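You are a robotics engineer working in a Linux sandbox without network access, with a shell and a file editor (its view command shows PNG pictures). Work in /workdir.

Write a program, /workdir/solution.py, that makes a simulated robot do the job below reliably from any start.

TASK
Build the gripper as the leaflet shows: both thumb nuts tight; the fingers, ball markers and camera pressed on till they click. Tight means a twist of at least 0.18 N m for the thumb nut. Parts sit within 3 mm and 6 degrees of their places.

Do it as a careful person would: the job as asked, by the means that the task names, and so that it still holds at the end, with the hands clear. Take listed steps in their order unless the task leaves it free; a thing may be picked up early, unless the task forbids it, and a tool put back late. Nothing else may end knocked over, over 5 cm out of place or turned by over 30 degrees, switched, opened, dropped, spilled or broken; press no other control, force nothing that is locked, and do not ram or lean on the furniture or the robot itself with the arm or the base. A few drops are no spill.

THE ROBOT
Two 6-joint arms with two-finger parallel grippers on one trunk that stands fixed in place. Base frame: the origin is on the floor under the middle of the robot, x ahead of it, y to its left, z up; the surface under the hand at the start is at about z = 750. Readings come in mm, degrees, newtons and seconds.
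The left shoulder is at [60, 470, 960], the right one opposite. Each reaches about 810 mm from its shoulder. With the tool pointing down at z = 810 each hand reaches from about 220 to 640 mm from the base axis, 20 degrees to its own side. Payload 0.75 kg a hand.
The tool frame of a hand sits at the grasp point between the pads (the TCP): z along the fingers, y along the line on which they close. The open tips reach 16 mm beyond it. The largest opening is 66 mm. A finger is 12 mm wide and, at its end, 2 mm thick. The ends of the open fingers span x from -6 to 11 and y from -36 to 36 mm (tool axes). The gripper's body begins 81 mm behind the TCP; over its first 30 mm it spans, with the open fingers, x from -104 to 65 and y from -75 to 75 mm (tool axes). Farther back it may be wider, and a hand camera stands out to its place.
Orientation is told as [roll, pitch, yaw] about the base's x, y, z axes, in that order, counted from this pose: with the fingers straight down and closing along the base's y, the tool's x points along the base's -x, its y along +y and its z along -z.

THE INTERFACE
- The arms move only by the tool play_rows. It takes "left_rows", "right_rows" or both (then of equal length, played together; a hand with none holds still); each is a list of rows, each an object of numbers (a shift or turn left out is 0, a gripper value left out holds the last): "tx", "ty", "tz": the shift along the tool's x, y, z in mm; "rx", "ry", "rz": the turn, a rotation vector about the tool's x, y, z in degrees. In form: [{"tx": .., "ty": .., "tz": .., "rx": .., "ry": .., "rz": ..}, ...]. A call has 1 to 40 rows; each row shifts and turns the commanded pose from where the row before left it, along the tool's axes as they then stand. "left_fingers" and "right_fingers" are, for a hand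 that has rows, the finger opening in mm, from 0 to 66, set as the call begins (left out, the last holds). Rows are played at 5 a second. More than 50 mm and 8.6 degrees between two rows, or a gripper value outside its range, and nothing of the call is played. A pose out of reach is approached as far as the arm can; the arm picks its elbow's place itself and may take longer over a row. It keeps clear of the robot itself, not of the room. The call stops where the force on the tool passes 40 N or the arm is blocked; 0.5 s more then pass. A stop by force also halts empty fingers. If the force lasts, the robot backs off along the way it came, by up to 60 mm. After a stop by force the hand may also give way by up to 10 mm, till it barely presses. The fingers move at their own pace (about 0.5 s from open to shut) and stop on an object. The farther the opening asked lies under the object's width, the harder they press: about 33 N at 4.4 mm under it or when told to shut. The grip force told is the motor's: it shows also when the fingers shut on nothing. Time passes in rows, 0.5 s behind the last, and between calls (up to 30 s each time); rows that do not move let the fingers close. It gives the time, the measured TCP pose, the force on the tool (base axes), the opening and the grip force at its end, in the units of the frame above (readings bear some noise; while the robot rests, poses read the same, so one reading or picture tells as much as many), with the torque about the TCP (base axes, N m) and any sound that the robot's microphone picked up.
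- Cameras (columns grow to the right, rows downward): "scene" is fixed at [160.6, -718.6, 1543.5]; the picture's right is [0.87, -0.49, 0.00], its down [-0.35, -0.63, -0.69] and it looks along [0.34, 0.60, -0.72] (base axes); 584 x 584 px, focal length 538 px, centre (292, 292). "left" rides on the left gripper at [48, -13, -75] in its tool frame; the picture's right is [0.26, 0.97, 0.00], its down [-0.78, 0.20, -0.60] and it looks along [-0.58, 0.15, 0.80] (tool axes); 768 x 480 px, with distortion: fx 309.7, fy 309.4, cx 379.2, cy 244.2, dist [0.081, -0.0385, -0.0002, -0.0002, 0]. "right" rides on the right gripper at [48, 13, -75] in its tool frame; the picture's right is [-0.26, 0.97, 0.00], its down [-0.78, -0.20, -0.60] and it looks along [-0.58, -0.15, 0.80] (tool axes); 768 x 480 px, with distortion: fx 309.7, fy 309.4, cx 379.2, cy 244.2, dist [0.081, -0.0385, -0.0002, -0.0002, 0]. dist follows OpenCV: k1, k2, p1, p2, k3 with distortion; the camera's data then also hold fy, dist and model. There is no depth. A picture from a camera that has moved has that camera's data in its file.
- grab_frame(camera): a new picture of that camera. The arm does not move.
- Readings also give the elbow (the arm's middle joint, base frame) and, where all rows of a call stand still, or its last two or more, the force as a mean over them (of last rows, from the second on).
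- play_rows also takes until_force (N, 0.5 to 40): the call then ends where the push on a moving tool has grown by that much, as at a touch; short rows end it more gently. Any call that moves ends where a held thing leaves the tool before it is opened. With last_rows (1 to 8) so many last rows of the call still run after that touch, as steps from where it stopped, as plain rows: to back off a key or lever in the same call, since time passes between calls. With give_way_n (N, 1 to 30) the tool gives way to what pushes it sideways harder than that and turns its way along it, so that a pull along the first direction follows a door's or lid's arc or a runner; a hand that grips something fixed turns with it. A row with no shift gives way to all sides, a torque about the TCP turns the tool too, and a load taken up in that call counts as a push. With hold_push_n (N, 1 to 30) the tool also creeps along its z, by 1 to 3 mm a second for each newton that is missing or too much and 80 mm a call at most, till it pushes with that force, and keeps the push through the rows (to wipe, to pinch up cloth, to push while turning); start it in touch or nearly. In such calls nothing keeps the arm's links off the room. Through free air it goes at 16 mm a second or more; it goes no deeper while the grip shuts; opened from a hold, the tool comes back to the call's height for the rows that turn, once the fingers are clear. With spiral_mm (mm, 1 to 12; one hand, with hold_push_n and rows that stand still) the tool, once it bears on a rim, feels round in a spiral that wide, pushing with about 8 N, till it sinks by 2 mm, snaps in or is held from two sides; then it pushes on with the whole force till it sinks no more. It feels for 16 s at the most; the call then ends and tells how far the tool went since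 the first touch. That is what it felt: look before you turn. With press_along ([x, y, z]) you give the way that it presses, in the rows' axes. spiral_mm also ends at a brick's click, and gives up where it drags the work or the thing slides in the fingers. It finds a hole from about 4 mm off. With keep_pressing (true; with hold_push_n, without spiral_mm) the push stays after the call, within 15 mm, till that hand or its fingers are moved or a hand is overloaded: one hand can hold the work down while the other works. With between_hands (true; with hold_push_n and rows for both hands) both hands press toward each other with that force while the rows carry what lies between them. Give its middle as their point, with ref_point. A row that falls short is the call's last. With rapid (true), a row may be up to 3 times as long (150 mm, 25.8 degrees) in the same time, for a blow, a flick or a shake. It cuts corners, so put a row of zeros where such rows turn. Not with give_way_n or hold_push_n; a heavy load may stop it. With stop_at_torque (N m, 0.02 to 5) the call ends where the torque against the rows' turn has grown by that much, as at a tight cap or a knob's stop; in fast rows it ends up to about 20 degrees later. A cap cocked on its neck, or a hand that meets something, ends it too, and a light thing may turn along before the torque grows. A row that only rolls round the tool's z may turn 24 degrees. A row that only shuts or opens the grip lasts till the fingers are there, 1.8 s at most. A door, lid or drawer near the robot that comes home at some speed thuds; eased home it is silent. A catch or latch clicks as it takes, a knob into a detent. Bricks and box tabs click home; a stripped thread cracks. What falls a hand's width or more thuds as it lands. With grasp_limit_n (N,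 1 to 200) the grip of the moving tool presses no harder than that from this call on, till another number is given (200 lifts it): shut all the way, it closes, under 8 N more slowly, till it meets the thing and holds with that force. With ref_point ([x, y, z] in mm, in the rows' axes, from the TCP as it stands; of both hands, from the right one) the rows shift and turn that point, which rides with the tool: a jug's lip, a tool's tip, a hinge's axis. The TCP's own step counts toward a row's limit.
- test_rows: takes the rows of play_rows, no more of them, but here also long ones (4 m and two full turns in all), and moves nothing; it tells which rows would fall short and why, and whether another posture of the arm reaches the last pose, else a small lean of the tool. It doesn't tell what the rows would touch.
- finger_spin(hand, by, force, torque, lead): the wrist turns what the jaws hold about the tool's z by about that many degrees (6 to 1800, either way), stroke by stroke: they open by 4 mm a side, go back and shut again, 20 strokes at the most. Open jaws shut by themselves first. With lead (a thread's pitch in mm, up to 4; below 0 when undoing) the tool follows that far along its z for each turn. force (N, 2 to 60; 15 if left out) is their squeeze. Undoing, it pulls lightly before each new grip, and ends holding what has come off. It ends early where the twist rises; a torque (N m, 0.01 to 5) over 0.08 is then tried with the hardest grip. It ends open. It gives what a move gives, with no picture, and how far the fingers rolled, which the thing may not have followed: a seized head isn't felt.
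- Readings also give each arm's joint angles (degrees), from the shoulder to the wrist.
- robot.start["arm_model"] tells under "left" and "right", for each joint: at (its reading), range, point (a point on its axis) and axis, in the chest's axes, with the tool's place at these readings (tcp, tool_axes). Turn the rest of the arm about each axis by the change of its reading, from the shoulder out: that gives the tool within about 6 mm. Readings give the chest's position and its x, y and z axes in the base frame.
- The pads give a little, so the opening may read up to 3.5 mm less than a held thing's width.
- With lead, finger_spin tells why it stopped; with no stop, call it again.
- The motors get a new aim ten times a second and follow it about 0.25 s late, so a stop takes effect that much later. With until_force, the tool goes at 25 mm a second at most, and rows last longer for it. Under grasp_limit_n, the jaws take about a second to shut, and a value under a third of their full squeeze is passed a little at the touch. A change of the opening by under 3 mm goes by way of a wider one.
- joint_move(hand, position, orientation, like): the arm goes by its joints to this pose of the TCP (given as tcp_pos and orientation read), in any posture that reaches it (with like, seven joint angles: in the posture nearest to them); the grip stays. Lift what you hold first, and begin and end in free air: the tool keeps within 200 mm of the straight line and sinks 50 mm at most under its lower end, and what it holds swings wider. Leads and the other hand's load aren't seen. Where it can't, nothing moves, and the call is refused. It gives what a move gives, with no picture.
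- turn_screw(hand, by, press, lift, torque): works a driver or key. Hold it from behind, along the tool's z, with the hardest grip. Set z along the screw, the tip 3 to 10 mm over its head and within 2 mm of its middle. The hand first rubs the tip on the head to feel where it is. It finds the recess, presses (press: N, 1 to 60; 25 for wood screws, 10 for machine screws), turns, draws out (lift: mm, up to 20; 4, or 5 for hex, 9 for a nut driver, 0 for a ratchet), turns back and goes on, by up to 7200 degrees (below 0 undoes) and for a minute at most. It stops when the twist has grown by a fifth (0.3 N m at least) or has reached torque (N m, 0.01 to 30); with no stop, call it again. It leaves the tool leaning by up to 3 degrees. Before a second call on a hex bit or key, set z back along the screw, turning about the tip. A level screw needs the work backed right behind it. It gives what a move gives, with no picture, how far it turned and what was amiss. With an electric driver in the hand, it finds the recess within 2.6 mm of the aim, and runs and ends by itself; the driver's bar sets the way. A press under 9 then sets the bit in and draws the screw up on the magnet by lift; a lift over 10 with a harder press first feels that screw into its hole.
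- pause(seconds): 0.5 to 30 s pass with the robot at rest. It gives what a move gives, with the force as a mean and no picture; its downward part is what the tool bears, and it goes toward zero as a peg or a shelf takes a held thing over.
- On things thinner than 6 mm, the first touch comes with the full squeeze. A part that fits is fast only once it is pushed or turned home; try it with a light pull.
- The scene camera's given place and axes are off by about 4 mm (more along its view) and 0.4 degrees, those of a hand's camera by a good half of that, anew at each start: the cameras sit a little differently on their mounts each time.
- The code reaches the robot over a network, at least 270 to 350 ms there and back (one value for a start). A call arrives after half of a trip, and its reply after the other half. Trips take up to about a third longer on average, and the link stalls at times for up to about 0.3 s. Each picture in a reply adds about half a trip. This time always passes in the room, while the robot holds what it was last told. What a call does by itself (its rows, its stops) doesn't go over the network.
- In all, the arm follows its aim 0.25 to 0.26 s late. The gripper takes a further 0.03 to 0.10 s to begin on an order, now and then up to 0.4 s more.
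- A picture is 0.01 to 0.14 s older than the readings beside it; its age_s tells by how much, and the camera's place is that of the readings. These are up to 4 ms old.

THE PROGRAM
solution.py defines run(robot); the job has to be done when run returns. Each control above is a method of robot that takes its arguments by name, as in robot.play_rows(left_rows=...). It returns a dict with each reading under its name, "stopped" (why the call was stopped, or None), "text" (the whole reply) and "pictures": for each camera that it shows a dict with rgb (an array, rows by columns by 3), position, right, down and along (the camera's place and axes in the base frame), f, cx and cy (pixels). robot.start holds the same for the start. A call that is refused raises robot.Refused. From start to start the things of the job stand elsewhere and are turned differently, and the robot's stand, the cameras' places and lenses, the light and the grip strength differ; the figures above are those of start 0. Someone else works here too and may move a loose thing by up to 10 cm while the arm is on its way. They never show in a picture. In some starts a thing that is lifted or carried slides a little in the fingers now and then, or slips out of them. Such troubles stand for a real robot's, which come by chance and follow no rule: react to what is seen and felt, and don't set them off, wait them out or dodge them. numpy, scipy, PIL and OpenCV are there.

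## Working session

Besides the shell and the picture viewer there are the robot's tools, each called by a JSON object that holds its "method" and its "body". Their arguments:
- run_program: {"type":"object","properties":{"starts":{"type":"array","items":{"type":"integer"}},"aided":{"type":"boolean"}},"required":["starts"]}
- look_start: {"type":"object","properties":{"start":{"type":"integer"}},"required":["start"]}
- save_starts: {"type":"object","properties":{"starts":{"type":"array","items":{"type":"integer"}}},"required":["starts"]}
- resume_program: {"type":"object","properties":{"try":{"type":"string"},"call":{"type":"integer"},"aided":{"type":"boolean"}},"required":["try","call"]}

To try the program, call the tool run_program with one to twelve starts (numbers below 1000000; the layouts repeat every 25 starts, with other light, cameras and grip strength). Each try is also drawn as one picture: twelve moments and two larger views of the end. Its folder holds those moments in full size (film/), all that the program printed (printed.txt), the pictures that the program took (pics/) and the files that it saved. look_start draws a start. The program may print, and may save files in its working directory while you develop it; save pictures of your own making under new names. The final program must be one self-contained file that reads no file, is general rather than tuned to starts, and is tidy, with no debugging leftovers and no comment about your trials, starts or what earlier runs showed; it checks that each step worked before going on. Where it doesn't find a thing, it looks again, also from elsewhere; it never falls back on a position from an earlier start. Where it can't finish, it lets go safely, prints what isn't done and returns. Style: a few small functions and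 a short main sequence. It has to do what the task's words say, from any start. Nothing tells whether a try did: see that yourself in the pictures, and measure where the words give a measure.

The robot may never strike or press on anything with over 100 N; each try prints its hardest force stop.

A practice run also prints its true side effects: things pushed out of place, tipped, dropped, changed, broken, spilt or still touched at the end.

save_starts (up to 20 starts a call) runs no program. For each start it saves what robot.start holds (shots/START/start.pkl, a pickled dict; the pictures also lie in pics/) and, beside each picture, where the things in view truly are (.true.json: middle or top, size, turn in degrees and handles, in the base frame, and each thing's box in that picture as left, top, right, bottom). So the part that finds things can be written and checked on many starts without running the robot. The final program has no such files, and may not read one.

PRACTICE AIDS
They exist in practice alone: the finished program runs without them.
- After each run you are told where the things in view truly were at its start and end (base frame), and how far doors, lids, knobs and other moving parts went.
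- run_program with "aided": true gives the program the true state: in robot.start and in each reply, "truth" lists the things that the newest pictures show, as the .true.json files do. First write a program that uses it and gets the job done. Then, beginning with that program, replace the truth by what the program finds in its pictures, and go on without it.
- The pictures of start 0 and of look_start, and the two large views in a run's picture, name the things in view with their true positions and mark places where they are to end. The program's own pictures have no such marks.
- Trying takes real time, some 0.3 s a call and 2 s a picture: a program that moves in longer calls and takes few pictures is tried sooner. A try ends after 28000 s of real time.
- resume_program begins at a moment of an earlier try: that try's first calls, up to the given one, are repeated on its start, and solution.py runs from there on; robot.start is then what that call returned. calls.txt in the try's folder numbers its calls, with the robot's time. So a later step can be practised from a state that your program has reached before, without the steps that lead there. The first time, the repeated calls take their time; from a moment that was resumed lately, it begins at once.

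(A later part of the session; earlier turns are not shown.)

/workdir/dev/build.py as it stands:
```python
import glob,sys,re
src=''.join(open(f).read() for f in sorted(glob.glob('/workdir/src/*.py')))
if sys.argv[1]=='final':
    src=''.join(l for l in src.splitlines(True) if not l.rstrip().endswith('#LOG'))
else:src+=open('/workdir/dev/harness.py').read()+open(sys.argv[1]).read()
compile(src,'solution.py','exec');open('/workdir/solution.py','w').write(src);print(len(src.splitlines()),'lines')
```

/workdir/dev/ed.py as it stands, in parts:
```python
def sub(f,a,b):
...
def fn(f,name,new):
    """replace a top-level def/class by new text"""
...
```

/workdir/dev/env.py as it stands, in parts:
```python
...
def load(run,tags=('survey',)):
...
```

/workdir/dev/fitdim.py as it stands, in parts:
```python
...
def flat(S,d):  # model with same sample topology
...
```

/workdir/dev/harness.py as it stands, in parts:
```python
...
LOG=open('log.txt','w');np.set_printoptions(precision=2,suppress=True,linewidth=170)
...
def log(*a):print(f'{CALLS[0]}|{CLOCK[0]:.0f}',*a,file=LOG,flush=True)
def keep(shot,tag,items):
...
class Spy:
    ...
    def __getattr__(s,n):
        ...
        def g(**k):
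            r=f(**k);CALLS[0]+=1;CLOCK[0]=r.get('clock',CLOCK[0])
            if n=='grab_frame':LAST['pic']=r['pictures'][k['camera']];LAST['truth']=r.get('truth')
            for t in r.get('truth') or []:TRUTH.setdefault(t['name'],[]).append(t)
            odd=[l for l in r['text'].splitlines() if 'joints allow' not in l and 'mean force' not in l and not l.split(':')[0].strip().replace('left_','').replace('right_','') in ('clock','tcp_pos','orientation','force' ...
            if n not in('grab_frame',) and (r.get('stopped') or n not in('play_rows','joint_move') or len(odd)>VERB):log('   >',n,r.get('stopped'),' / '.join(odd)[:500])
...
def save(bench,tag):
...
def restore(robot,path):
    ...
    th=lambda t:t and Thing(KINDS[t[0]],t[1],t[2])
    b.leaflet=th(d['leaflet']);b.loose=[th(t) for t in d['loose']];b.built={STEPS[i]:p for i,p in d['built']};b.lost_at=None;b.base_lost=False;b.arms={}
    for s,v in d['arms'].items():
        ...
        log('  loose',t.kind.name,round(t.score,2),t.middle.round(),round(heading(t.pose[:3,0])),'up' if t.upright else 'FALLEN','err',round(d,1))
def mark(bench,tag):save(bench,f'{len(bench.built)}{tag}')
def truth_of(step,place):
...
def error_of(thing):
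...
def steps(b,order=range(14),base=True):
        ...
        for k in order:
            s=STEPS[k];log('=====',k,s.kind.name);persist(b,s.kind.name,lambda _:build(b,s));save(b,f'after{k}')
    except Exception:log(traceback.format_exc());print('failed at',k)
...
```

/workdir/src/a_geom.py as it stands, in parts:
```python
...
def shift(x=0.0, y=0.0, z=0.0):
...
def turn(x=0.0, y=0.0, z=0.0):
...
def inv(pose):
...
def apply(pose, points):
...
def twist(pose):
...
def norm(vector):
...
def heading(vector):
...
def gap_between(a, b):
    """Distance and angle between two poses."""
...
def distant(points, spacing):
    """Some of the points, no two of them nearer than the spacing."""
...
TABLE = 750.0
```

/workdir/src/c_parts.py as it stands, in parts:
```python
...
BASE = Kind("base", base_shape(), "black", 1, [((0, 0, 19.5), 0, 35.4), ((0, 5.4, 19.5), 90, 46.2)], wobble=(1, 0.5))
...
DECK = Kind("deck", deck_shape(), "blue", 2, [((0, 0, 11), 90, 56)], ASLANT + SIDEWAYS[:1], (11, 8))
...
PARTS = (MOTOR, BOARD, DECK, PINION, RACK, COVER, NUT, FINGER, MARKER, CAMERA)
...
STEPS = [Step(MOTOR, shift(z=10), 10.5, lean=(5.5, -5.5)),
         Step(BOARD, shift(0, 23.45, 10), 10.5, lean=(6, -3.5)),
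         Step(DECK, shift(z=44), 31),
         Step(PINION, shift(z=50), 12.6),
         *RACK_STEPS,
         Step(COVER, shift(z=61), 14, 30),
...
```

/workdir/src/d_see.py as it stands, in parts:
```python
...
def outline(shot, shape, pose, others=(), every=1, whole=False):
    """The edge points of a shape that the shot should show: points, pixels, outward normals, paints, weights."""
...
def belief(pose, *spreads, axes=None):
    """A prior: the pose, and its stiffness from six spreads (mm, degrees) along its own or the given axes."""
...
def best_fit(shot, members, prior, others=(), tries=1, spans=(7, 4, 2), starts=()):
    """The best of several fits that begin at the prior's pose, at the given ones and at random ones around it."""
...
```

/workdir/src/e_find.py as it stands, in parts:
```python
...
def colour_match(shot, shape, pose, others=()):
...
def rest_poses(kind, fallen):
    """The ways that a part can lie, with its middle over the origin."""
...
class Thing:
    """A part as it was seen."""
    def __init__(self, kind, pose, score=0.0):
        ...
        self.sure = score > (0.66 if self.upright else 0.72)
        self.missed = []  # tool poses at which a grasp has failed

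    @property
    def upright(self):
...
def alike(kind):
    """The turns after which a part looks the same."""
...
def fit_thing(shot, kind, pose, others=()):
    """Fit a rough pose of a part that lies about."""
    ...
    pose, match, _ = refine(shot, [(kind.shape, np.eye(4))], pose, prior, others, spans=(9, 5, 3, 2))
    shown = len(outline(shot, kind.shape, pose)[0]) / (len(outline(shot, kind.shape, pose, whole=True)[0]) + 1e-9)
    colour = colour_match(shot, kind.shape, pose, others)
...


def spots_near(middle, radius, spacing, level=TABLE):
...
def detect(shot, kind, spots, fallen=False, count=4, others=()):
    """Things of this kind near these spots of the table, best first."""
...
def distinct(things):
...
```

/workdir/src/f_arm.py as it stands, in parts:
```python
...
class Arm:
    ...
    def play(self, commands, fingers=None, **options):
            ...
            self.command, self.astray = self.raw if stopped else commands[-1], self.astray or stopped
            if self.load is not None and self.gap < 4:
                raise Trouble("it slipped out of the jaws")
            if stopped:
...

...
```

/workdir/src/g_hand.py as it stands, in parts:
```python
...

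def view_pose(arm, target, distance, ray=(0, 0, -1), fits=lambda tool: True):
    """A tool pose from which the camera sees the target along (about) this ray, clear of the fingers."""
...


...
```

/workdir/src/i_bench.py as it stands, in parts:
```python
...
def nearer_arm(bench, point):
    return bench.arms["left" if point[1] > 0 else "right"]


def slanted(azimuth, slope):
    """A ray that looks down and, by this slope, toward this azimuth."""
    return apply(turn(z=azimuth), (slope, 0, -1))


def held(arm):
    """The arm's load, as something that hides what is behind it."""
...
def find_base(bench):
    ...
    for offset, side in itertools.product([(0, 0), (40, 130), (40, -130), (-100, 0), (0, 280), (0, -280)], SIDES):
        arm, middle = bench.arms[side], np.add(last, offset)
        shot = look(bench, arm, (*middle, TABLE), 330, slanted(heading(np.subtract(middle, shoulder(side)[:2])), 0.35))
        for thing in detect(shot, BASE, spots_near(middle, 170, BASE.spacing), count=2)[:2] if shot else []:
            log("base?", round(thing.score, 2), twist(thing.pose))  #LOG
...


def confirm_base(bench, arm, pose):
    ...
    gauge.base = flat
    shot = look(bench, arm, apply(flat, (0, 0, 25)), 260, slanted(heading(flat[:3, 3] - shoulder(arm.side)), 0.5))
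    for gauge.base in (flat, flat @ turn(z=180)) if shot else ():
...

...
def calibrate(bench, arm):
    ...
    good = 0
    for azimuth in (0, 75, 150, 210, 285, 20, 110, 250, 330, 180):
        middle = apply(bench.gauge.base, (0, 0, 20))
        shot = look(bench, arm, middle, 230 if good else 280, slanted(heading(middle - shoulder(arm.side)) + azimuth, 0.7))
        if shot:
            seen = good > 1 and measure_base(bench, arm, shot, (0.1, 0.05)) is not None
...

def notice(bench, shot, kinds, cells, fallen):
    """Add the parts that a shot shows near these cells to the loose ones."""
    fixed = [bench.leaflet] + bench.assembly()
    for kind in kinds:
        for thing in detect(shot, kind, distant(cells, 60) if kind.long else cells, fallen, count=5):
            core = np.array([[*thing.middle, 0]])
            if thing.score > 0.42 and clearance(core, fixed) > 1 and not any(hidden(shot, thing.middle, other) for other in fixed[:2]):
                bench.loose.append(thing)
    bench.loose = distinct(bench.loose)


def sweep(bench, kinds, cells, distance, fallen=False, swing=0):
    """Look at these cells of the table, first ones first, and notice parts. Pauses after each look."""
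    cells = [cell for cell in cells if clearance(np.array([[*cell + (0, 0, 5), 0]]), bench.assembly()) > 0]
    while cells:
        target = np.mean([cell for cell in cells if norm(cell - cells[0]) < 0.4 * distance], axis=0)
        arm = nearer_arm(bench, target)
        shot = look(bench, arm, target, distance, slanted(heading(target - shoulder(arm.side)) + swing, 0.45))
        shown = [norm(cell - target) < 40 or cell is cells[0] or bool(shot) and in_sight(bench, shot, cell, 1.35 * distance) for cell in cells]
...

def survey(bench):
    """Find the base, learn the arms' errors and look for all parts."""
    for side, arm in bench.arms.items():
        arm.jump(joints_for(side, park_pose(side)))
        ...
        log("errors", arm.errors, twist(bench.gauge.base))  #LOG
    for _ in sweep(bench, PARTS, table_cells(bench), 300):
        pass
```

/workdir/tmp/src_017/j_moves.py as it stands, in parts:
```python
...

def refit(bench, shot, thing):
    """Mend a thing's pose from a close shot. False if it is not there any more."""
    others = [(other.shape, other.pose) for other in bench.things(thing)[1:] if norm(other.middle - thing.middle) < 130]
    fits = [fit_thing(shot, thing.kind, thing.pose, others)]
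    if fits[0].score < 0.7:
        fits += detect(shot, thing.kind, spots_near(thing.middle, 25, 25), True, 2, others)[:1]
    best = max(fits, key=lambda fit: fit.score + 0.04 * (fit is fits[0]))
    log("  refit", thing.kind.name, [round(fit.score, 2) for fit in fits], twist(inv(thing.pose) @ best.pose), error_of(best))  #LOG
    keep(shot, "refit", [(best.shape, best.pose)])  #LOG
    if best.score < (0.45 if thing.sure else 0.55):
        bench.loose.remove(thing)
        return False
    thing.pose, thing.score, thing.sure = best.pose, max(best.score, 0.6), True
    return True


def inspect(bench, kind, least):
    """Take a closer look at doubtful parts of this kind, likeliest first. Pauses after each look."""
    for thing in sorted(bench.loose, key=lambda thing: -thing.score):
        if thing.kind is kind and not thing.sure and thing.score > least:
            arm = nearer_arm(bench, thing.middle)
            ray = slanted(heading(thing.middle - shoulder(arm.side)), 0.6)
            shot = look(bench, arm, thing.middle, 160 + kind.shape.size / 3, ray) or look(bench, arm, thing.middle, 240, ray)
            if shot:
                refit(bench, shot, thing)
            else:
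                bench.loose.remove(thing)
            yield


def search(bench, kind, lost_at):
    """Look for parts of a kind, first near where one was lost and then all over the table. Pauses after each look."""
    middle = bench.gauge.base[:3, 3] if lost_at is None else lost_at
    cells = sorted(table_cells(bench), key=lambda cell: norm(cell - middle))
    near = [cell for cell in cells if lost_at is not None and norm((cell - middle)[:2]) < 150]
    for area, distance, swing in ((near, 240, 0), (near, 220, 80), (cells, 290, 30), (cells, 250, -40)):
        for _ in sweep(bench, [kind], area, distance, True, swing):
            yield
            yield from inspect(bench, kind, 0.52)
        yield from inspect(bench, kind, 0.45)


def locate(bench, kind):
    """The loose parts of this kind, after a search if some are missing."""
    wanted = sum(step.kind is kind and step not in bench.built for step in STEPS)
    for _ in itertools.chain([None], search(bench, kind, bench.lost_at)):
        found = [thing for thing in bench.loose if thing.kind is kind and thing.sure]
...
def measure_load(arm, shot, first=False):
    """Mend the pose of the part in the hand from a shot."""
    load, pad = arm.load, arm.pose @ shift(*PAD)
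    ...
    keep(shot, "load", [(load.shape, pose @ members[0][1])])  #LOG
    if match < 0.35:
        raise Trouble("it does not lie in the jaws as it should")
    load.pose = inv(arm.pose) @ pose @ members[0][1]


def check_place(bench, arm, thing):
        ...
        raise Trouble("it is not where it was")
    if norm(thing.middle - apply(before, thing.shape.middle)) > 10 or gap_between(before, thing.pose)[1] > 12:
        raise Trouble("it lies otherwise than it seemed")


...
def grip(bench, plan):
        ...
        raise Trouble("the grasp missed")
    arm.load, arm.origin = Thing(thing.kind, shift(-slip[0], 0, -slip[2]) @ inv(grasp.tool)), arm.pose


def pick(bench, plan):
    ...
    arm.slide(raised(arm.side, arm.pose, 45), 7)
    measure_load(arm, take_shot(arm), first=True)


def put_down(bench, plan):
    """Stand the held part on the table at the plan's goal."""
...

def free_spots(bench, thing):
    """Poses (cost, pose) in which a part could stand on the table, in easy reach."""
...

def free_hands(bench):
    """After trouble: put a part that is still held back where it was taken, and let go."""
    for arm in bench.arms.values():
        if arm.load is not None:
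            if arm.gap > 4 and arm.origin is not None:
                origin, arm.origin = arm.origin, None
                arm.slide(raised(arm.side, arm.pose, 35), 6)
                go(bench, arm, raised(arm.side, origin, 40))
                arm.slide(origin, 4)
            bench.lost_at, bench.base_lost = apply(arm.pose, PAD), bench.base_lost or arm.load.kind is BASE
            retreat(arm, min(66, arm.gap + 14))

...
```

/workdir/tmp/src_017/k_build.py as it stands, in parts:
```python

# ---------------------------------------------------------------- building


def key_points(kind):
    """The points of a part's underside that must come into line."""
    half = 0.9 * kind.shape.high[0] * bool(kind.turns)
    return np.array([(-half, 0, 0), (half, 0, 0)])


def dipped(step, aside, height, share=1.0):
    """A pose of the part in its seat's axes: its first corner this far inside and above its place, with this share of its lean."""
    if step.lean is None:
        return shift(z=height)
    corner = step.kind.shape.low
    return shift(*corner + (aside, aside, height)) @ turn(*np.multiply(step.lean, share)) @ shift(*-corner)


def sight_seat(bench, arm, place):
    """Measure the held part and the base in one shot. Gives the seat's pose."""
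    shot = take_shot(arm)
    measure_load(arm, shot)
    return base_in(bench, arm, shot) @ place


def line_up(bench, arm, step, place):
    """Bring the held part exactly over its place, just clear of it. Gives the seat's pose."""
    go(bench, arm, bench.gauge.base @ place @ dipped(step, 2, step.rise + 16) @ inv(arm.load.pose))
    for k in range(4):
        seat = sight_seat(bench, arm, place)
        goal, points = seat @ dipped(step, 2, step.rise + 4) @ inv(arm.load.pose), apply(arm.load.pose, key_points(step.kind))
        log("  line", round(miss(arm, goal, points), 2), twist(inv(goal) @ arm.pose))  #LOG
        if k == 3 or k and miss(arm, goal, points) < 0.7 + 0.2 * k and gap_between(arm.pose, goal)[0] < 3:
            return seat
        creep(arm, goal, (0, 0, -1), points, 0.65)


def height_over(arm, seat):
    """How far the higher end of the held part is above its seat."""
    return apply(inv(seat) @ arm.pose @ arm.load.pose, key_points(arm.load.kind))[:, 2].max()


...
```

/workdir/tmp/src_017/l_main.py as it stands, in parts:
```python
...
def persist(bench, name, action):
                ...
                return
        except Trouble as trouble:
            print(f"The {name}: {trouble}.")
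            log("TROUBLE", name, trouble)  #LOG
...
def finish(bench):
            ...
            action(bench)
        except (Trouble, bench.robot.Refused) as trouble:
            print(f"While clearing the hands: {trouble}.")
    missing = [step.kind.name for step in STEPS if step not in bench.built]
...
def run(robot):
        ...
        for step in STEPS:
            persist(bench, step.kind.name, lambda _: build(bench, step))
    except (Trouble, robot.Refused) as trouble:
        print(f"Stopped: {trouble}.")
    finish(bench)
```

View /workdir/tmp/a.png

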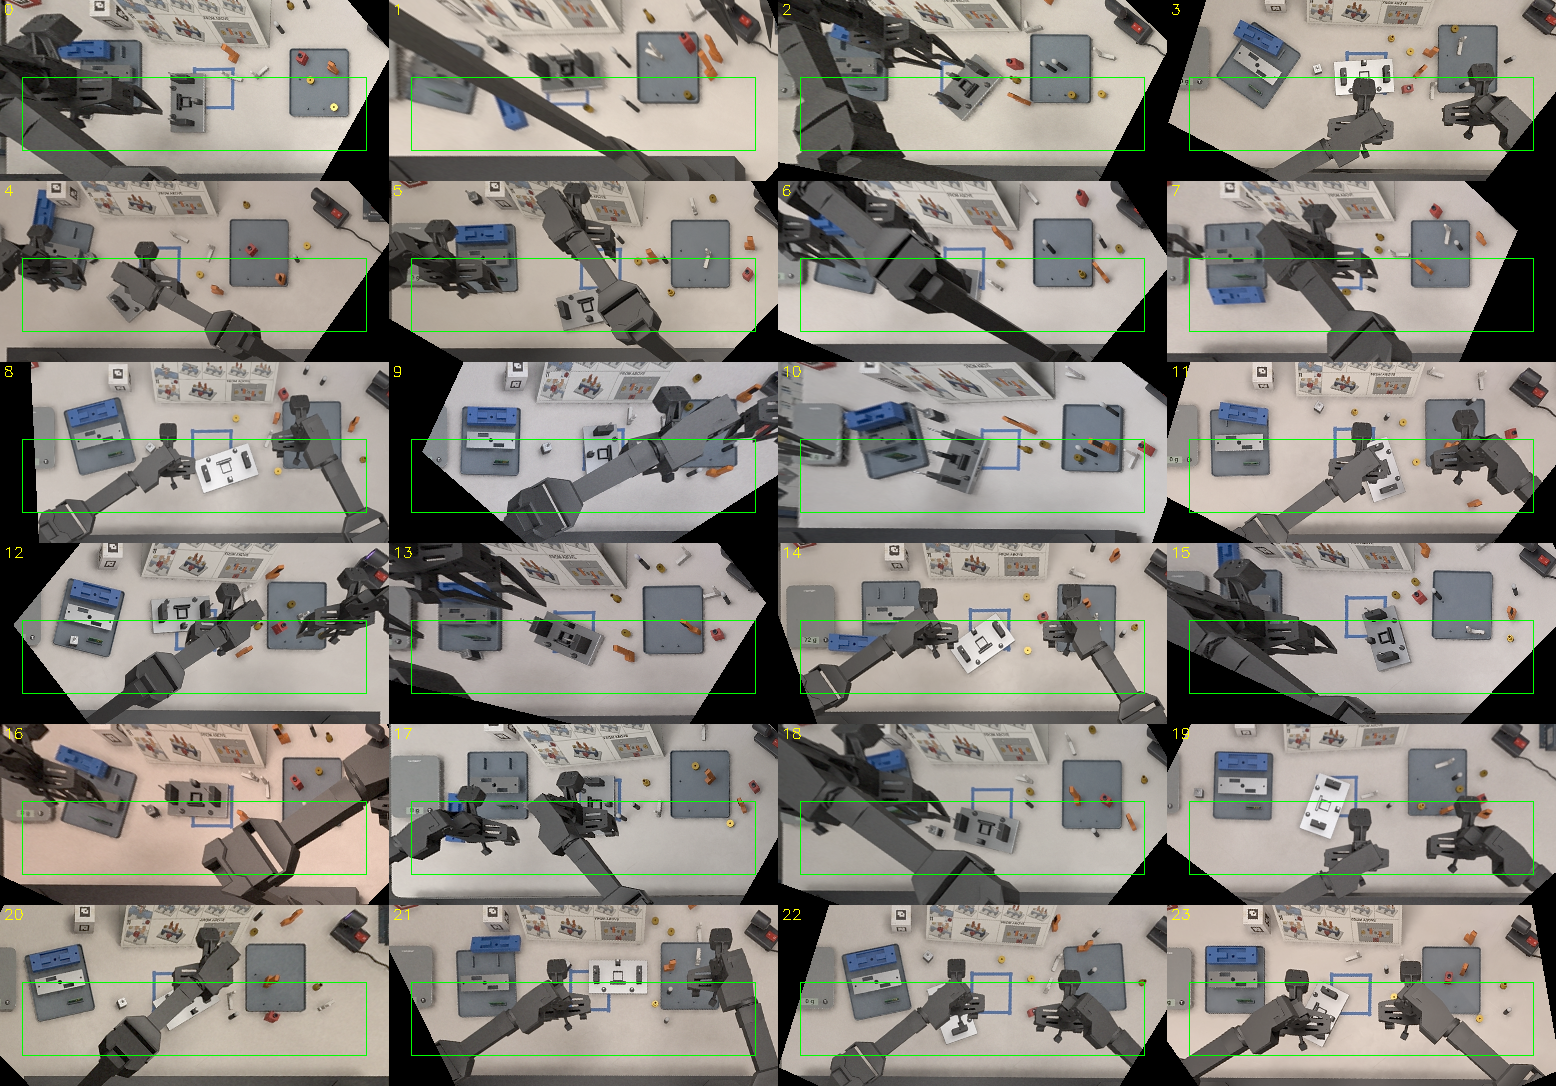

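```bash
cd /workdir; python - <<'E'
exec(open('dev/ed.py').read())
sub('f_arm.py','''            if self.load is not None and self.gap < 4:
''','''            if self.load is not None and (self.gap < 4 or "left the tool" in self.reply["text"]):
                self.origin = None
''')
sub('e_find.py','''        self.missed = []  # tool poses at which a grasp has failed
''','''        self.looks = 0    # close looks that have agreed on its pose
        self.missed = []  # tool poses at which a grasp has failed
''')
sub('e_find.py','shown = len(outline(shot, kind.shape, pose)[0]) /','shown = len(outline(shot, kind.shape, pose, others)[0]) /')
fn('i_bench.py','notice','''
def notice(bench, shot, kinds, cells, fallen):
    """Add the parts that a shot shows near these cells to the loose ones."""
    fixed = [bench.leaflet] + bench.assembly()
    for kind in kinds:
        for thing in detect(shot, kind, distant(cells, 60) if kind.long else cells, fallen, 5, hiding(fixed[1:], cells)):
            if (thing.score > 0.42 and clearance(np.array([[*thing.middle, 0]]), fixed) > 1 and not hidden(shot, thing.middle, bench.leaflet)
                    and not any(other.kind is kind and overlap(thing, other) for other in fixed)):
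                bench.loose.append(thing)
    bench.loose = distinct(bench.loose)


def hiding(things, points):
    """Those of the things that are near enough to hide something at these points, as (shape, pose)."""
    return [(thing.shape, thing.pose) for thing in things
            if any(norm(thing.middle - point) < 70 + thing.shape.size / 2 for point in points)]
''')
sub('i_bench.py','''    for _ in sweep(bench, PARTS, table_cells(bench), 300):
        pass
''','''    for _ in sweep(bench, PARTS, table_cells(bench), 300):
        pass
    return True
''')
sub('i_bench.py','''def slanted(azimuth, slope):
    """A ray that looks down and, by this slope, toward this azimuth."""
    return apply(turn(z=azimuth), (slope, 0, -1))


''','')
fn('i_bench.py','look','''
def look(bench, arm, target, distance, slope, swing=0):
    """A shot of the target from about this distance, or None if the arm can't get there.

    The camera looks down and, by the slope, away from the shoulder; the swing (degrees) takes it round the target.
    """
    def fits(tool):
        balls = placed(tool, arm_balls(arm))
        return lowest(balls) > TABLE + (85 if distance > 190 else 70) and clearance(balls, bench.things()) > 30

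    ray = apply(turn(z=heading(target - shoulder(arm.side)) + swing), (slope, 0, -1))
    tool = view_pose(arm, target, distance, ray, fits)
    if tool is not None:
        with contextlib.suppress(Stuck):
            go(bench, arm, tool, 66 if arm.load is None else None)
            return take_shot(arm)
''')
sub('g_hand.py','def view_pose(arm, target, distance, ray=(0, 0, -1), fits=lambda tool: True):','def view_pose(arm, target, distance, ray, fits):')
sub('i_bench.py','''        arm, middle = bench.arms[side], np.add(last, offset)
        shot = look(bench, arm, (*middle, TABLE), 330, slanted(heading(np.subtract(middle, shoulder(side)[:2])), 0.35))
''','''        arm, middle = bench.arms[side], np.r_[np.add(last, offset), TABLE]
        shot = look(bench, arm, middle, 330, 0.35)
''')
sub('i_bench.py','260, slanted(heading(flat[:3, 3] - shoulder(arm.side)), 0.5))','260, 0.5)')
sub('i_bench.py','''    for azimuth in (0, 75, 150, 210, 285, 20, 110, 250, 330, 180):
        middle = apply(bench.gauge.base, (0, 0, 20))
        shot = look(bench, arm, middle, 230 if good else 280, slanted(heading(middle - shoulder(arm.side)) + azimuth, 0.7))
''','''    for swing in (0, 75, 150, 210, 285, 20, 110, 250, 330, 180):
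        shot = look(bench, arm, apply(bench.gauge.base, (0, 0, 20)), 230 if good else 280, 0.7, swing)
''')
sub('i_bench.py','distance, slanted(heading(target - shoulder(arm.side)) + swing, 0.45))','distance, 0.45, swing)')

# ---- moves
fn('j_moves.py','refit','''
def refit(bench, shot, thing):
    """Mend a thing's pose from a close shot. False if it is not there any more."""
    kind, others = thing.kind, hiding(bench.things(thing)[1:], [thing.middle])
    fits = [fit_thing(shot, kind, thing.pose, others)]
    if fits[0].score < 0.7:
        level = max(TABLE, lowest(balls_of(thing)) - kind.wobble[0] - 4)
        fits += detect(shot, kind, spots_near(thing.middle, 25, 25, level), True, 2, others)[:1]
    best = max(fits, key=lambda fit: fit.score + 0.04 * (fit is fits[0]) + 0.04 * fit.upright)
    agreed = max(np.divide(best.off(thing.pose), (9, 15))) < 1
    log("  refit", kind.name, [round(fit.score, 2) for fit in fits], twist(inv(thing.pose) @ best.pose), best.upright, error_of(best))  #LOG
    keep(shot, "refit", [(best.shape, best.pose)])  #LOG
    if best.score < (0.45 if thing.sure and agreed else 0.54):
        bench.loose.remove(thing)
        return False
    thing.looks = (thing.looks + 1) * agreed
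    thing.sure = best.sure or agreed and (thing.sure or best.upright or thing.looks > 1)
    thing.pose, thing.score = best.pose, max(best.score, 0.56)
    return True
''')
fn('j_moves.py','inspect','''
def inspect(bench, kind, least):
    """Take closer looks at doubtful parts of this kind, likeliest first. Pauses after each part."""
    for thing in sorted(bench.loose, key=lambda thing: -thing.score):
        if thing.kind is kind and not thing.sure and thing.score > least:
            arm = nearer_arm(bench, thing.middle)
            for swing in (0, 70, -70):
                shot = look(bench, arm, thing.middle, 160 + kind.shape.size / 3, 0.6, swing) or look(bench, arm, thing.middle, 240, 0.6, swing)
                if shot and (not refit(bench, shot, thing) or thing.sure):
                    break
            else:
                bench.loose.remove(thing)
            yield


def search_assembly(bench, kind):
    """Look from several sides for a part that has dropped onto the assembly or into its place. Pauses after each look."""
    levels = (10, 63 if not bench.open_steps(DECK) else 21)
    for swing, arm in itertools.product((-50, 50), bench.arms.values()):
        shot = look(bench, arm, apply(bench.gauge.base, (0, 0, 40)), 220, 0.5, swing)
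        base = shot and measure_base(bench, arm, shot)
        if base is not None:
            others = hiding(bench.assembly(), [base[:3, 3]])
            fits = [fit_thing(shot, kind, base @ bench.place_of(step) @ shift(z=share * step.depth), others)
                    for step in bench.open_steps(kind) for share in (0, 0.5, 1)]
            bench.loose += [fit for fit in fits if fit.score > 0.5]
            notice(bench, shot, [kind], apply(base, list(itertools.product(range(-80, 81, 40), (-40, 0, 40), levels))), True)
            keep(shot, "assembly", [(t.shape, t.pose) for t in bench.loose if t.kind is kind])  #LOG
        yield
''')
fn('j_moves.py','search','''
def search(bench, kind, lost_at):
    """Look for parts of a kind, first near where one was lost and then all over the table. Pauses after each look."""
    middle = bench.gauge.base[:3, 3] if lost_at is None else lost_at
    cells = sorted(table_cells(bench), key=lambda cell: norm(cell - middle))
    near = [cell for cell in cells if lost_at is not None and norm((cell - middle)[:2]) < 150]
    rounds = [sweep(bench, [kind], area, distance, True, swing)
              for area, distance, swing in ((near, 240, 0), (near, 220, 80), (cells, 290, 30), (cells, 250, -40))]
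    rounds.insert(0 if lost_at is not None and norm((lost_at - bench.gauge.base[:3, 3])[:2]) < 110 else 3, search_assembly(bench, kind))
    for looks in rounds:
        for _ in looks:
            yield
            yield from inspect(bench, kind, 0.52)
        yield from inspect(bench, kind, 0.45)
''')
sub('j_moves.py','wanted = sum(step.kind is kind and step not in bench.built for step in STEPS)','wanted = len(bench.open_steps(kind))')
sub('j_moves.py','''    """Mend the pose of the part in the hand from a shot."""''','''    """Mend the pose of the part in the hand from a shot. False if it is not seen there."""''')
sub('j_moves.py','''    if match < 0.35:
        raise Trouble("it does not lie in the jaws as it should")
    load.pose = inv(arm.pose) @ pose @ members[0][1]
''','''    if match > 0.35:
        load.pose = inv(arm.pose) @ pose @ members[0][1]
    return match > 0.35


def check_load(arm, first=False):
    """Take a shot that shows the part in the hand, and mend its pose."""
    for _ in range(2):
        shot = take_shot(arm)
        if measure_load(arm, shot, first):
            return shot
        arm.slide(shift(z=12) @ arm.pose, 4)
    raise Trouble("it does not lie in the jaws as it should")
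''')
sub('j_moves.py','''    if norm(thing.middle - apply(before, thing.shape.middle)) > 10 or gap_between(before, thing.pose)[1] > 12:
        raise Trouble("it lies otherwise than it seemed")
''','''    if norm(thing.middle - apply(before, thing.shape.middle)) > 10 or gap_between(before, thing.pose)[1] > 12:
        raise Trouble("it lies otherwise than it seemed")
''')
sub('j_moves.py','@ inv(grasp.tool)), arm.pose\n','@ inv(grasp.tool)), thing.pose\n')
sub('j_moves.py','    measure_load(arm, take_shot(arm), first=True)\n','    check_load(arm, first=True)\n')
fn('j_moves.py','put_down','''
def put_down(bench, arm, goal):
    """Set the held part down at this pose and let go."""
    load, arm.origin = arm.load, None
    go(bench, arm, raised(arm.side, goal @ inv(load.pose), 25))
    measure_load(arm, take_shot(arm))
    tool = goal @ inv(load.pose)
    creep(arm, shift(z=14) @ tool, (0, 0, -1), [PAD], 3, 2)
    arm.slide(shift(z=-2) @ tool, 2.5)
    log("  put", twist(inv(goal) @ arm.pose @ load.pose))  #LOG
    bench.loose.append(Thing(load.kind, shift(*(arm.pose @ load.pose - goal)[:2, 3]) @ goal, 0.8))
    retreat(arm, min(66, arm.gap + 14))
''')
fn('j_moves.py','free_spots','''
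def free_spots(bench, thing, sides):
    """Poses (cost, pose) for a part on the front strip or the middle of the table, in easy reach of one of these arms."""
    things, carrier, spots, goals = bench.things(thing), nearer_arm(bench, thing.middle).side, [], []
    for x, y in itertools.product(range(270, 490, 25), range(-560, 561, 35)):
        spot = np.array([x, y, TABLE])
        if x < 330 or abs(y) < 150:
            spans = {side: norm((spot - shoulder(side))[:2]) for side in SIDES}
            excess = max(0, min(abs(spans[side] - 400) for side in sides) - 60) / 50, max(0, spans[carrier] - 560) / 70
            gap = clearance(np.array([[*spot, thing.shape.size / 2 + 35]]), things)
            spots.append((crowding(gap + 30, 60) + norm(excess) ** 2 + norm(spot - thing.middle) / 500, spot))
    for cost, spot in sorted(spots, key=lambda item: item[0])[:4]:
        goals += [(cost, shift(*spot) @ turn(z=yaw)) for yaw in range(0, 360, 30)]
        inward = heading(shoulder(carrier) - spot)
        goals += [(cost + 9, shift(*spot) @ turn(z=inward - heading(rest[:3, 2])) @ rest)
                  for rest in rest_poses(thing.kind, True) if abs(rest[2, 2]) < 0.1 and not thing.upright]
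    return goals
''')
fn('j_moves.py','free_hands','''
def free_hands(bench):
    """After trouble: put a part that is still held back where it was taken, and let go."""
    for arm in bench.arms.values():
        if arm.load is not None and arm.origin is not None:
            arm.slide(raised(arm.side, arm.pose, 35), 6)
            put_down(bench, arm, arm.origin)
        elif arm.load is not None:
            bench.lost_at, bench.base_lost = apply(arm.pose, PAD), bench.base_lost or arm.load.kind is BASE
            retreat(arm, min(66, arm.gap + 14))
''')
open('src/k_build.py','w').write('''
# ---------------------------------------------------------------- building


def key_points(kind):
    """The points of a part's underside that must come into line."""
    half = 0.9 * kind.shape.high[0] * bool(kind.turns)
    return np.array([(-half, 0, 0), (half, 0, 0)])


def dipped(step, aside, height, share=1.0):
    """A pose of the part in its seat's axes: its first corner this far inside and above its place, with this share of its lean."""
    if step.lean is None:
        return shift(z=height)
    corner = step.kind.shape.low
    return shift(*corner + (aside, aside, height)) @ turn(*np.multiply(step.lean, share)) @ shift(*-corner)


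def line_up(bench, arm, step, place):
    """Bring the held part over its place, just clear of it. Gives the seat's pose."""
    go(bench, arm, bench.gauge.base @ place @ dipped(step, 2, step.rise + 16) @ inv(arm.load.pose))
    for k in range(4):
        seat = base_in(bench, arm, check_load(arm)) @ place
        goal, points = seat @ dipped(step, 2, step.rise + 4) @ inv(arm.load.pose), apply(arm.load.pose, key_points(step.kind))
        log("  line", round(miss(arm, goal, points), 2), twist(inv(goal) @ arm.pose))  #LOG
        if k == 3 or k and miss(arm, goal, points) < 0.6 + 0.4 * k and gap_between(arm.pose, goal)[0] < 3:
            return seat
        creep(arm, goal, (0, 0, -1), points, 0.8, 2)


def sight_seat(bench, arm, place, seat):
    """Measure the held part and the base anew. Gives the seat's pose."""
    shot = take_shot(arm)
    measure_load(arm, shot)
    base = measure_base(bench, arm, shot)
    return seat if base is None else base @ place


def height_over(arm, seat):
    """How far the higher end of the held part is above its seat."""
    return apply(inv(seat) @ arm.pose @ arm.load.pose, key_points(arm.load.kind))[:, 2].max()


def bear(arm, seat, force, radius=0.0):
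    """Press the held part toward its seat with about this force, circling out to this radius, and ease off again."""
    off, long = twist(inv(seat) @ arm.pose @ arm.load.pose), arm.load.kind.long
    level = shift(z=off[2]) @ turn(*off[3:5] * long * bool(radius))
    radii = [radius * min(1, k / 14) for k in range(22 if radius else 5)] + [0]
    circle = [shift(*apply(turn(z=50 * k), (out, 0, 0))) @ turn(z=0.7 * out * long * math.sin(1.4 * k)) for k, out in enumerate(radii)]
    extra = np.outer(np.minimum(1, np.arange(1, len(circle) + 1) / 4), give(arm.side, arm.q, seat[:3, 3], np.array([0, 0, -force])))
    arm.follow([joints_for(arm.side, seat @ pose @ level @ inv(arm.load.pose)) for pose in circle], extra=extra)
    log("  bear", force, radius, twist(inv(seat) @ arm.pose @ arm.load.pose), arm.reply[arm.side + "_force"], arm.clicked)  #LOG
    if force > 5:
        arm.play([arm.command - extra[-1] * share for share in (0.5, 0.9)] if not arm.astray else [arm.command])


def lean_in(arm, step, seat):
    """Start the held part into its pocket: one corner first, then against the walls, then upright."""
    stops = [(2, step.depth - 5, 1), (-2.5, step.depth - 6, 1), (-2.5, step.depth - 7, 0), (0, 1, 0)]
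    poses = [arm.pose] + [seat @ dipped(step, *stop) @ inv(arm.load.pose) for stop in stops]
    arm.follow([q for a, b in zip(poses, poses[1:]) for q in arm.line(b, 1.3, a, 2)])
    log("  entered", twist(inv(seat) @ arm.pose @ arm.load.pose), arm.reply[arm.side + "_force"], arm.clicked)  #LOG


def peck(arm, step, seat):
    """Start the held part onto its pegs with light dips, each aimed against the miss of the one before."""
    aim, start = seat, arm.pose
    for _ in range(3):
        top, bottom = (aim @ shift(z=step.depth + height) @ inv(arm.load.pose) for height in (4, -6))
        arm.follow(arm.line(top, 2.2) + arm.line(bottom, 1.8, top) + [joints_for(arm.side, bottom)])
        off = twist(inv(seat) @ arm.pose @ arm.load.pose)
        log("  peck", off, arm.reply[arm.side + "_force"], arm.clicked)  #LOG
        if height_over(arm, seat) < step.depth - 3:
            return
        aim = aim @ shift(*-0.5 * off[:2]) @ turn(z=-0.5 * off[5])


def enter(bench, arm, step, place, seat):
    """Start the held part into its place. Gives the seat's pose, or None if the part stays on the rim."""
    (lean_in if step.lean else peck)(arm, step, seat)
    for radius in (2.5, 4, 0):
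        seat = sight_seat(bench, arm, place, seat)
        if arm.clicked or height_over(arm, seat) < step.depth - 3:
            return seat
        if radius:
            bear(arm, seat, 2.5, radius)


def push_home(bench, arm, step, place, seat):
    """Slide the held part on as far as it goes, and press it where it has to click. True once it is home."""
    arm.slide(seat @ shift(z=-1) @ inv(arm.load.pose), 2.5)
    log("  lowered", twist(inv(seat) @ arm.pose @ arm.load.pose), arm.reply[arm.side + "_force"], arm.clicked)  #LOG
    for force, radius in ((5, 0), (5, 2.5), (9, 0), (14, 0), (0, 0)) if step.finish else ((4, 0), (4, 2.5), (0, 0)):
        if not arm.clicked:
            seat = sight_seat(bench, arm, place, seat)
        log("  height", round(height_over(arm, seat), 1))  #LOG
        if arm.clicked or not step.finish and height_over(arm, seat) < (1.7 if force else 2.3):
            return True
        if force and (force < 6 or height_over(arm, seat) < 7):
            bear(arm, seat, force, radius)
    return False


def screw_down(bench, arm, step, place, seat):
    arm.load = None
    for _ in range(4):
        arm.note(arm.robot.finger_spin(hand=arm.side, by=1800, force=20, torque=0.25, lead=1))
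        log("  spin", arm.pose[:3, 3], arm.q, arm.gap)  #LOG
        if arm.reply["stopped"]:
            break
    arm.command, arm.astray = arm.raw, True
    return True


def insert(bench, arm, step, place):
    """Bring the held part home in its place."""
    for _ in range(3 if step.kind.long else 5):
        seat, arm.clicked = line_up(bench, arm, step, place), False
        mark(bench, "lined")  #LOG
        found = enter(bench, arm, step, place, seat)
        mark(bench, "entered")  #LOG
        if found is not None and (screw_down if step.finish == "screw" else push_home)(bench, arm, step, place, found):
            return
        arm.slide(shift(z=step.rise + 14 - (arm.pose @ arm.load.pose - seat)[2, 3]) @ arm.pose, 5)
    raise Trouble("it does not go in")


def fit_in_place(bench, arm, shot, step, place):
    """How well a shot shows a step's part at about this place, and its pose in the axes of that place."""
    base = base_in(bench, arm, shot)
    others = [(shape, base @ other) for shape, other in bench.members() if other is not place]
    pose, match, _ = best_fit(shot, [(step.kind.shape, np.eye(4))], belief(base @ place, 1.5, 1.5, 1.5, 1.5, 1.5, 2), others, 6)
    log("  seat", step.kind.name, round(match, 2), twist(inv(base @ place) @ pose), truth_of(step, place))  #LOG
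    keep(shot, "seat", [(step.kind.shape, pose)])  #LOG
    return match * min(1, 0.35 + 0.8 * colour_match(shot, step.kind.shape, pose, others)), inv(base @ place) @ pose


def check_seat(bench, arm, step, place):
    """Look, from several sides if need be, whether a part sits in its place; count it as built only if it does."""
    bench.built[step] = place
    arm.set_fingers(66)
    for swing in (None, 40, -40):
        shot = take_shot(arm) if swing is None else look(bench, arm, apply(bench.gauge.base @ place, step.kind.shape.middle), 190, 0.6, swing)
        with contextlib.suppress(Trouble):
            match, pose = fit_in_place(bench, arm, shot, step, place) if shot else (0, None)
            if match > 0.42 and max(np.divide(Thing(step.kind, pose).off(np.eye(4)), (2.8, 5))) < 1:
                bench.base_lost, bench.moves = False, 0
                return True
    del bench.built[step]
    bench.lost_at = apply(bench.gauge.base, place[:3, 3])
    raise Trouble("it does not sit in its place")


def preview(bench, plan, step):
    """With the hand still empty, measure what the part will hide: the base, and the sliding part that is to carry it."""
    arm = bench.arms[plan.side]
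    go(bench, arm, shift(z=step.rise + 16) @ plan.goal @ plan.grasp.tool, plan.grasp.opening)
    if step.host is None:
        base_in(bench, arm, take_shot(arm))
        return
    match, pose = fit_in_place(bench, arm, take_shot(arm), step.host, bench.built[step.host])
    if match > 0.42:
        bench.built[step.host] = bench.built[step.host] @ shift(*apply(pose, step.place[:3, 3])[:2] - step.place[:2, 3])


def choose(bench, kind):
    """The best plan for a part of this kind, and its step; no step if the plan only brings the part nearer."""
    steps, plans = bench.open_steps(kind), []
    most = 0 if steps[0].finish == "screw" else 60
    for thing in locate(bench, kind):
        things = bench.things(thing)
        seats = [(0, bench.gauge.base @ bench.place_of(step) @ same) for step in steps for same in alike(kind)]
        direct = plan_carry(thing, seats, things, 12, most)
        plans += [(direct.cost, direct, min(steps, key=lambda step: norm((bench.gauge.base @ bench.place_of(step) - direct.goal)[:3, 3])))] if direct else []
        if not direct or direct.cost > 9:
            straight = [grasp for grasp in grasps_of(kind) if grasp.pitch == 0]
            sides = [side for side in SIDES if any(strain(side, seat @ grasp.tool) < 3 for _, seat in seats for grasp in straight)]
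            aside = plan_carry(thing, free_spots(bench, thing, sides or SIDES), things, 60, 150)
            plans += [(aside.cost + 7 + 4 * bench.moves, aside, None)] if aside else []
        thing.sure = thing.sure and any(plan.thing is thing for _, plan, _ in plans)
    log("plans", [(round(c, 1), d and STEPS.index(d), p.side, p.grasp.pitch, p.grasp.width, p.grasp.opening, p.thing.middle.round().tolist(), p.thing.upright) for c, p, d in plans])  #LOG
    if not plans:
        raise Trouble("there is no way to take it")
    return min(plans, key=lambda item: item[0])[1:]


def build(bench, kind):
    """Bring a part of this kind to its place, or nearer to it. True once it sits there."""
    plan, step = choose(bench, kind)
    arm = bench.arms[plan.side]
    if step is None:
        pick(bench, plan)
        put_down(bench, arm, plan.goal)
        bench.moves += 1
        return False
    way_round = inv(bench.gauge.base @ bench.place_of(step)) @ plan.goal
    if kind.long or step.host:
        preview(bench, plan, step)
    pick(bench, plan)
    place = bench.place_of(step) @ way_round
    insert(bench, arm, step, place)
    retreat(arm, plan.grasp.release)
    return check_seat(bench, arm, step, place)

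''')
sub('k_build.py','aim, start = seat, arm.pose','aim = seat')
sub('l_main.py','''        except Trouble as trouble:
            print(f"The {name}''','''        except (Trouble, bench.robot.Refused) as trouble:
            print(f"The {name}''')
sub('l_main.py','''    try:
        survey(bench)
''','''    try:
        persist(bench, "table", lambda _: survey(bench))
''')
sub('l_main.py','build(bench, step))','build(bench, step.kind))')
sub('l_main.py','except (Trouble, robot.Refused) as trouble:\n        print(f"Stopped','except Trouble as trouble:\n        print(f"Stopped')
h='/workdir/dev/harness.py'
sub(h,"lambda _:build(b,s))","lambda _:build(b,s.kind))")
sub(h,"b.lost_at=None;","b.lost_at=None;b.moves=0;")
sub(h,"CLOCK[0]=r.get('clock',CLOCK[0])\n","CLOCK[0]=r.get('clock',CLOCK[0])\n            if CLOCK[0]>CAP[0]:CAP[0]=1e9;raise TimeoutError('cap')\n            if n=='grab_frame' and 'heard' in r['text']:log('   > grab',r['text'][:200])\n")
sub(h,"VERB=0\n","VERB=0;CAP=[2300]\n")
sub(h,"def mark(bench,tag):save(bench,f'{len(bench.built)}{tag}')","def mark(bench,tag):save(bench,f'{len(bench.built)}{tag}')")
sub(h,"return b\ndef report","b.built={s:p for s,p in b.built.items()}\n    return b\ndef report") if 0 else None
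E
cat dev/lint.py | head -20; python - <<'E'
import pickle,numpy as np
d=pickle.load(open('/workdir/runs/017_start7/state_after6.pkl','rb'));print([i for i,p in d['built']],d['calls'],d['gauge']['base'][:3,3].round(),[(t[0],t[1][:3,3].round(),round(t[2],2)) for t in d['loose'] if t[2]>.55])
E
cat tmp/m4.py; sed -n 160,168p runs/017_start7/calls.txt
```

```text
import symtable,builtins,ast,sys
src=open('/workdir/solution.py').read();top=symtable.symtable(src,'s','exec');G={s.get_name() for s in top.get_symbols() if s.is_assigned() or s.is_imported() or s.is_namespace()}|set(dir(builtins));used=set()
def walk(t):
    for s in t.get_symbols():
        if s.is_referenced() and (s.is_global() or t is top):
            used.add(s.get_name())
            if s.get_name() not in G:print('undefined',t.get_name(),s.get_name())
    for c in t.get_children():walk(c)
walk(top);print('unused',sorted(G-used-set(dir(builtins))))
[2, 6] 165 [269. -25. 750.] [('camera', array([ 688., -259.,  752.]), np.float64(0.87)), ('ball marker', array([407., -36., 751.]), np.float64(0.85)), ('ball marker', array([ 563., -343.,  753.]), np.float64(0.83)), ('finger', array([ 476., -234.,  754.]), np.float64(0.81)), ('thumb nut', array([398.,  55., 752.]), np.float64(0.79)), ('thumb nut', array([547., -51., 752.]), np.float64(0.73)), ('motor', array([542., 594., 748.]), np.float64(0.7)), ('pinion', array([594., -56., 752.]), np.float64(0.66)), ('cover', array([521., 462., 752.]), np.float64(0.65)), ('finger', array([ 595., -414.,  752.]), np.float64(0.64))]
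def trials(b,step,n):
    persist(b,'base',lambda a:bring_base_near(b,a));rng=np.random.default_rng(START)
    def take(_):
        global PLAN
        PLAN,direct=choose(b,step);pick(b,PLAN)
        if not direct:put_down(b,PLAN)
        return direct
    persist(b,'x',take);arm=b.arms[PLAN.side];place=inv(b.gauge.base)@PLAN.goal;lean=step.lean
    for k in range(n):
        if CLOCK[0]>900:break
        step.lean=lean if k%3<2 else None;ang=rng.uniform(0,360);off=shift(*apply(turn(z=ang),(1.2,0,0)))
        seat=line_up(b,arm,step,place@off);before=b.gauge.base;lp=arm.load.pose
        enter(arm,step,seat);seat=sight_seat(b,arm,place)
        log('TRIAL',step.kind.name,bool(step.lean),round(ang),'h',round(height_over(arm,seat),1),'base',twist(inv(before)@b.gauge.base)[[0,1,5]],'pivot',round(gap_between(lp,arm.load.pose)[1],1))
        arm.slide(shift(z=step.rise+14-(arm.pose@arm.load.pose-seat)[2,3])@arm.pose,5)
def run(robot):
    b=begin(robot)
    P={0:[11,12,13],1:[13,11,12],2:[2,4,5,11],7:[2,6,7,8],21:[2,6,7,8],12:[2,4,5,9,10],17:[2,4,5,6,9],34:[2,3,6,7]}
    if START in P:return steps(b,P[START])
    try:trials(b,STEPS[START in(38,49)],30)
    except Exception:
        import traceback;log(traceback.format_exc())
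160 444.7 s play_rows
161 445.0 s grab_frame
162 446.9 s play_rows
163 449.4 s play_rows
164 450.8 s play_rows
165 451.1 s grab_frame
166 456.4 s play_rows
167 456.8 s grab_frame
168 459.0 s play_rows
```

```bash
cd /workdir; cat > tmp/n1.py <<'E'
def run(robot):
    robot=Spy(robot);b=restore(robot,'/workdir/runs/017_start7/state_after6.pkl');CAP[0]=800
    steps(b,[7,8],False)
E
python dev/build.py tmp/n1.py; python dev/lint.py
```

```text
2031 lines
unused ['START', 'begin', 'run']
```

{"method": "resume_program", "body": {"try": "017_start7", "call": 165, "aided": true}}

```text
start 7: the program ran to its end; ended at 830 s after 173 calls; force stops 0; side effects: none; picture: runs/020_start7/film.png
truly, at the start (base frame, mm): gripper base middle [508.0, 177.0, 789.0], turned 179.0 degrees; stepper motor middle [550.0, 591.0, 777.0], turned -161.0 degrees; driver board middle [451.0, 416.0, 769.0], turned -88.0 degrees; guide deck middle [383.0, 443.0, 765.0], turned 93.0 degrees; brass pinion middle [596.0, -63.0, 762.0], turned 104.0 degrees; slotted cover middle [523.0, 460.0, 769.0], turned -88.0 degrees; toothed rack middle [533.0, -137.0, 770.0], turned 90.0 degrees; toothed rack middle [598.0, -308.0, 774.0], turned -10.0 degrees; thumb nut middle [399.0, 57.0, 757.0], turned 176.0 degrees; thumb nut middle [549.0, -58.0, 757.0], turned -174.0 degrees; gripper finger middle [477.0, -236.0, 785.0], turned -40.0 degrees; gripper finger middle [583.0, -427.0, 781.0], turned 137.0 degrees; ball marker middle [556.0, -352.0, 779.0], turned 65.0 degrees; ball marker middle [406.0, -36.0, 775.0], turned -83.0 degrees; wrist camera middle [684.0, -267.0, 768.0], turned 148.0 degrees; finger tray middle [535.0, -280.0, 756.0], turned -90.0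 degrees
truly, at the end (base frame, mm): gripper base middle [265.0, -9.0, 789.0], turned -81.0 degrees; stepper motor middle [550.0, 591.0, 777.0], turned -161.0 degrees; driver board middle [451.0, 416.0, 769.0], turned -88.0 degrees; guide deck middle [265.0, -9.0, 804.0], turned 100.0 degrees; brass pinion middle [596.0, -63.0, 762.0], turned 104.0 degrees; slotted cover middle [264.0, -9.0, 816.0], turned 100.0 degrees; toothed rack middle [533.0, -137.0, 770.0], turned 90.0 degrees; toothed rack middle [598.0, -308.0, 774.0], turned -10.0 degrees; thumb nut middle [399.0, 55.0, 757.0], turned -111.0 degrees; thumb nut middle [549.0, -58.0, 757.0], turned -174.0 degrees; gripper finger middle [477.0, -236.0, 785.0], turned -40.0 degrees; gripper finger middle [583.0, -427.0, 781.0], turned 137.0 degrees; ball marker middle [556.0, -352.0, 779.0], turned 65.0 degrees; ball marker middle [406.0, -36.0, 775.0], turned -83.0 degrees; wrist camera middle [684.0, -267.0, 768.0], turned 148.0 degrees
truly, parts that move: table scale tare button slides from 0 (shut) to 2 (open) mm: -0 at the start, -0 to -0 on the way, -0 at the end; test lamp switch turns from -7 (shut) to 7 (open) degrees: 7 at the start, 7 to 7 on the way, 7 at the end
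The thumb nut: it does not go in.
failed at 7
Not done: motor, driver board, pinion, rack, rack, thumb nut, thumb nut, finger, finger, ball marker, ball marker, camera.
```

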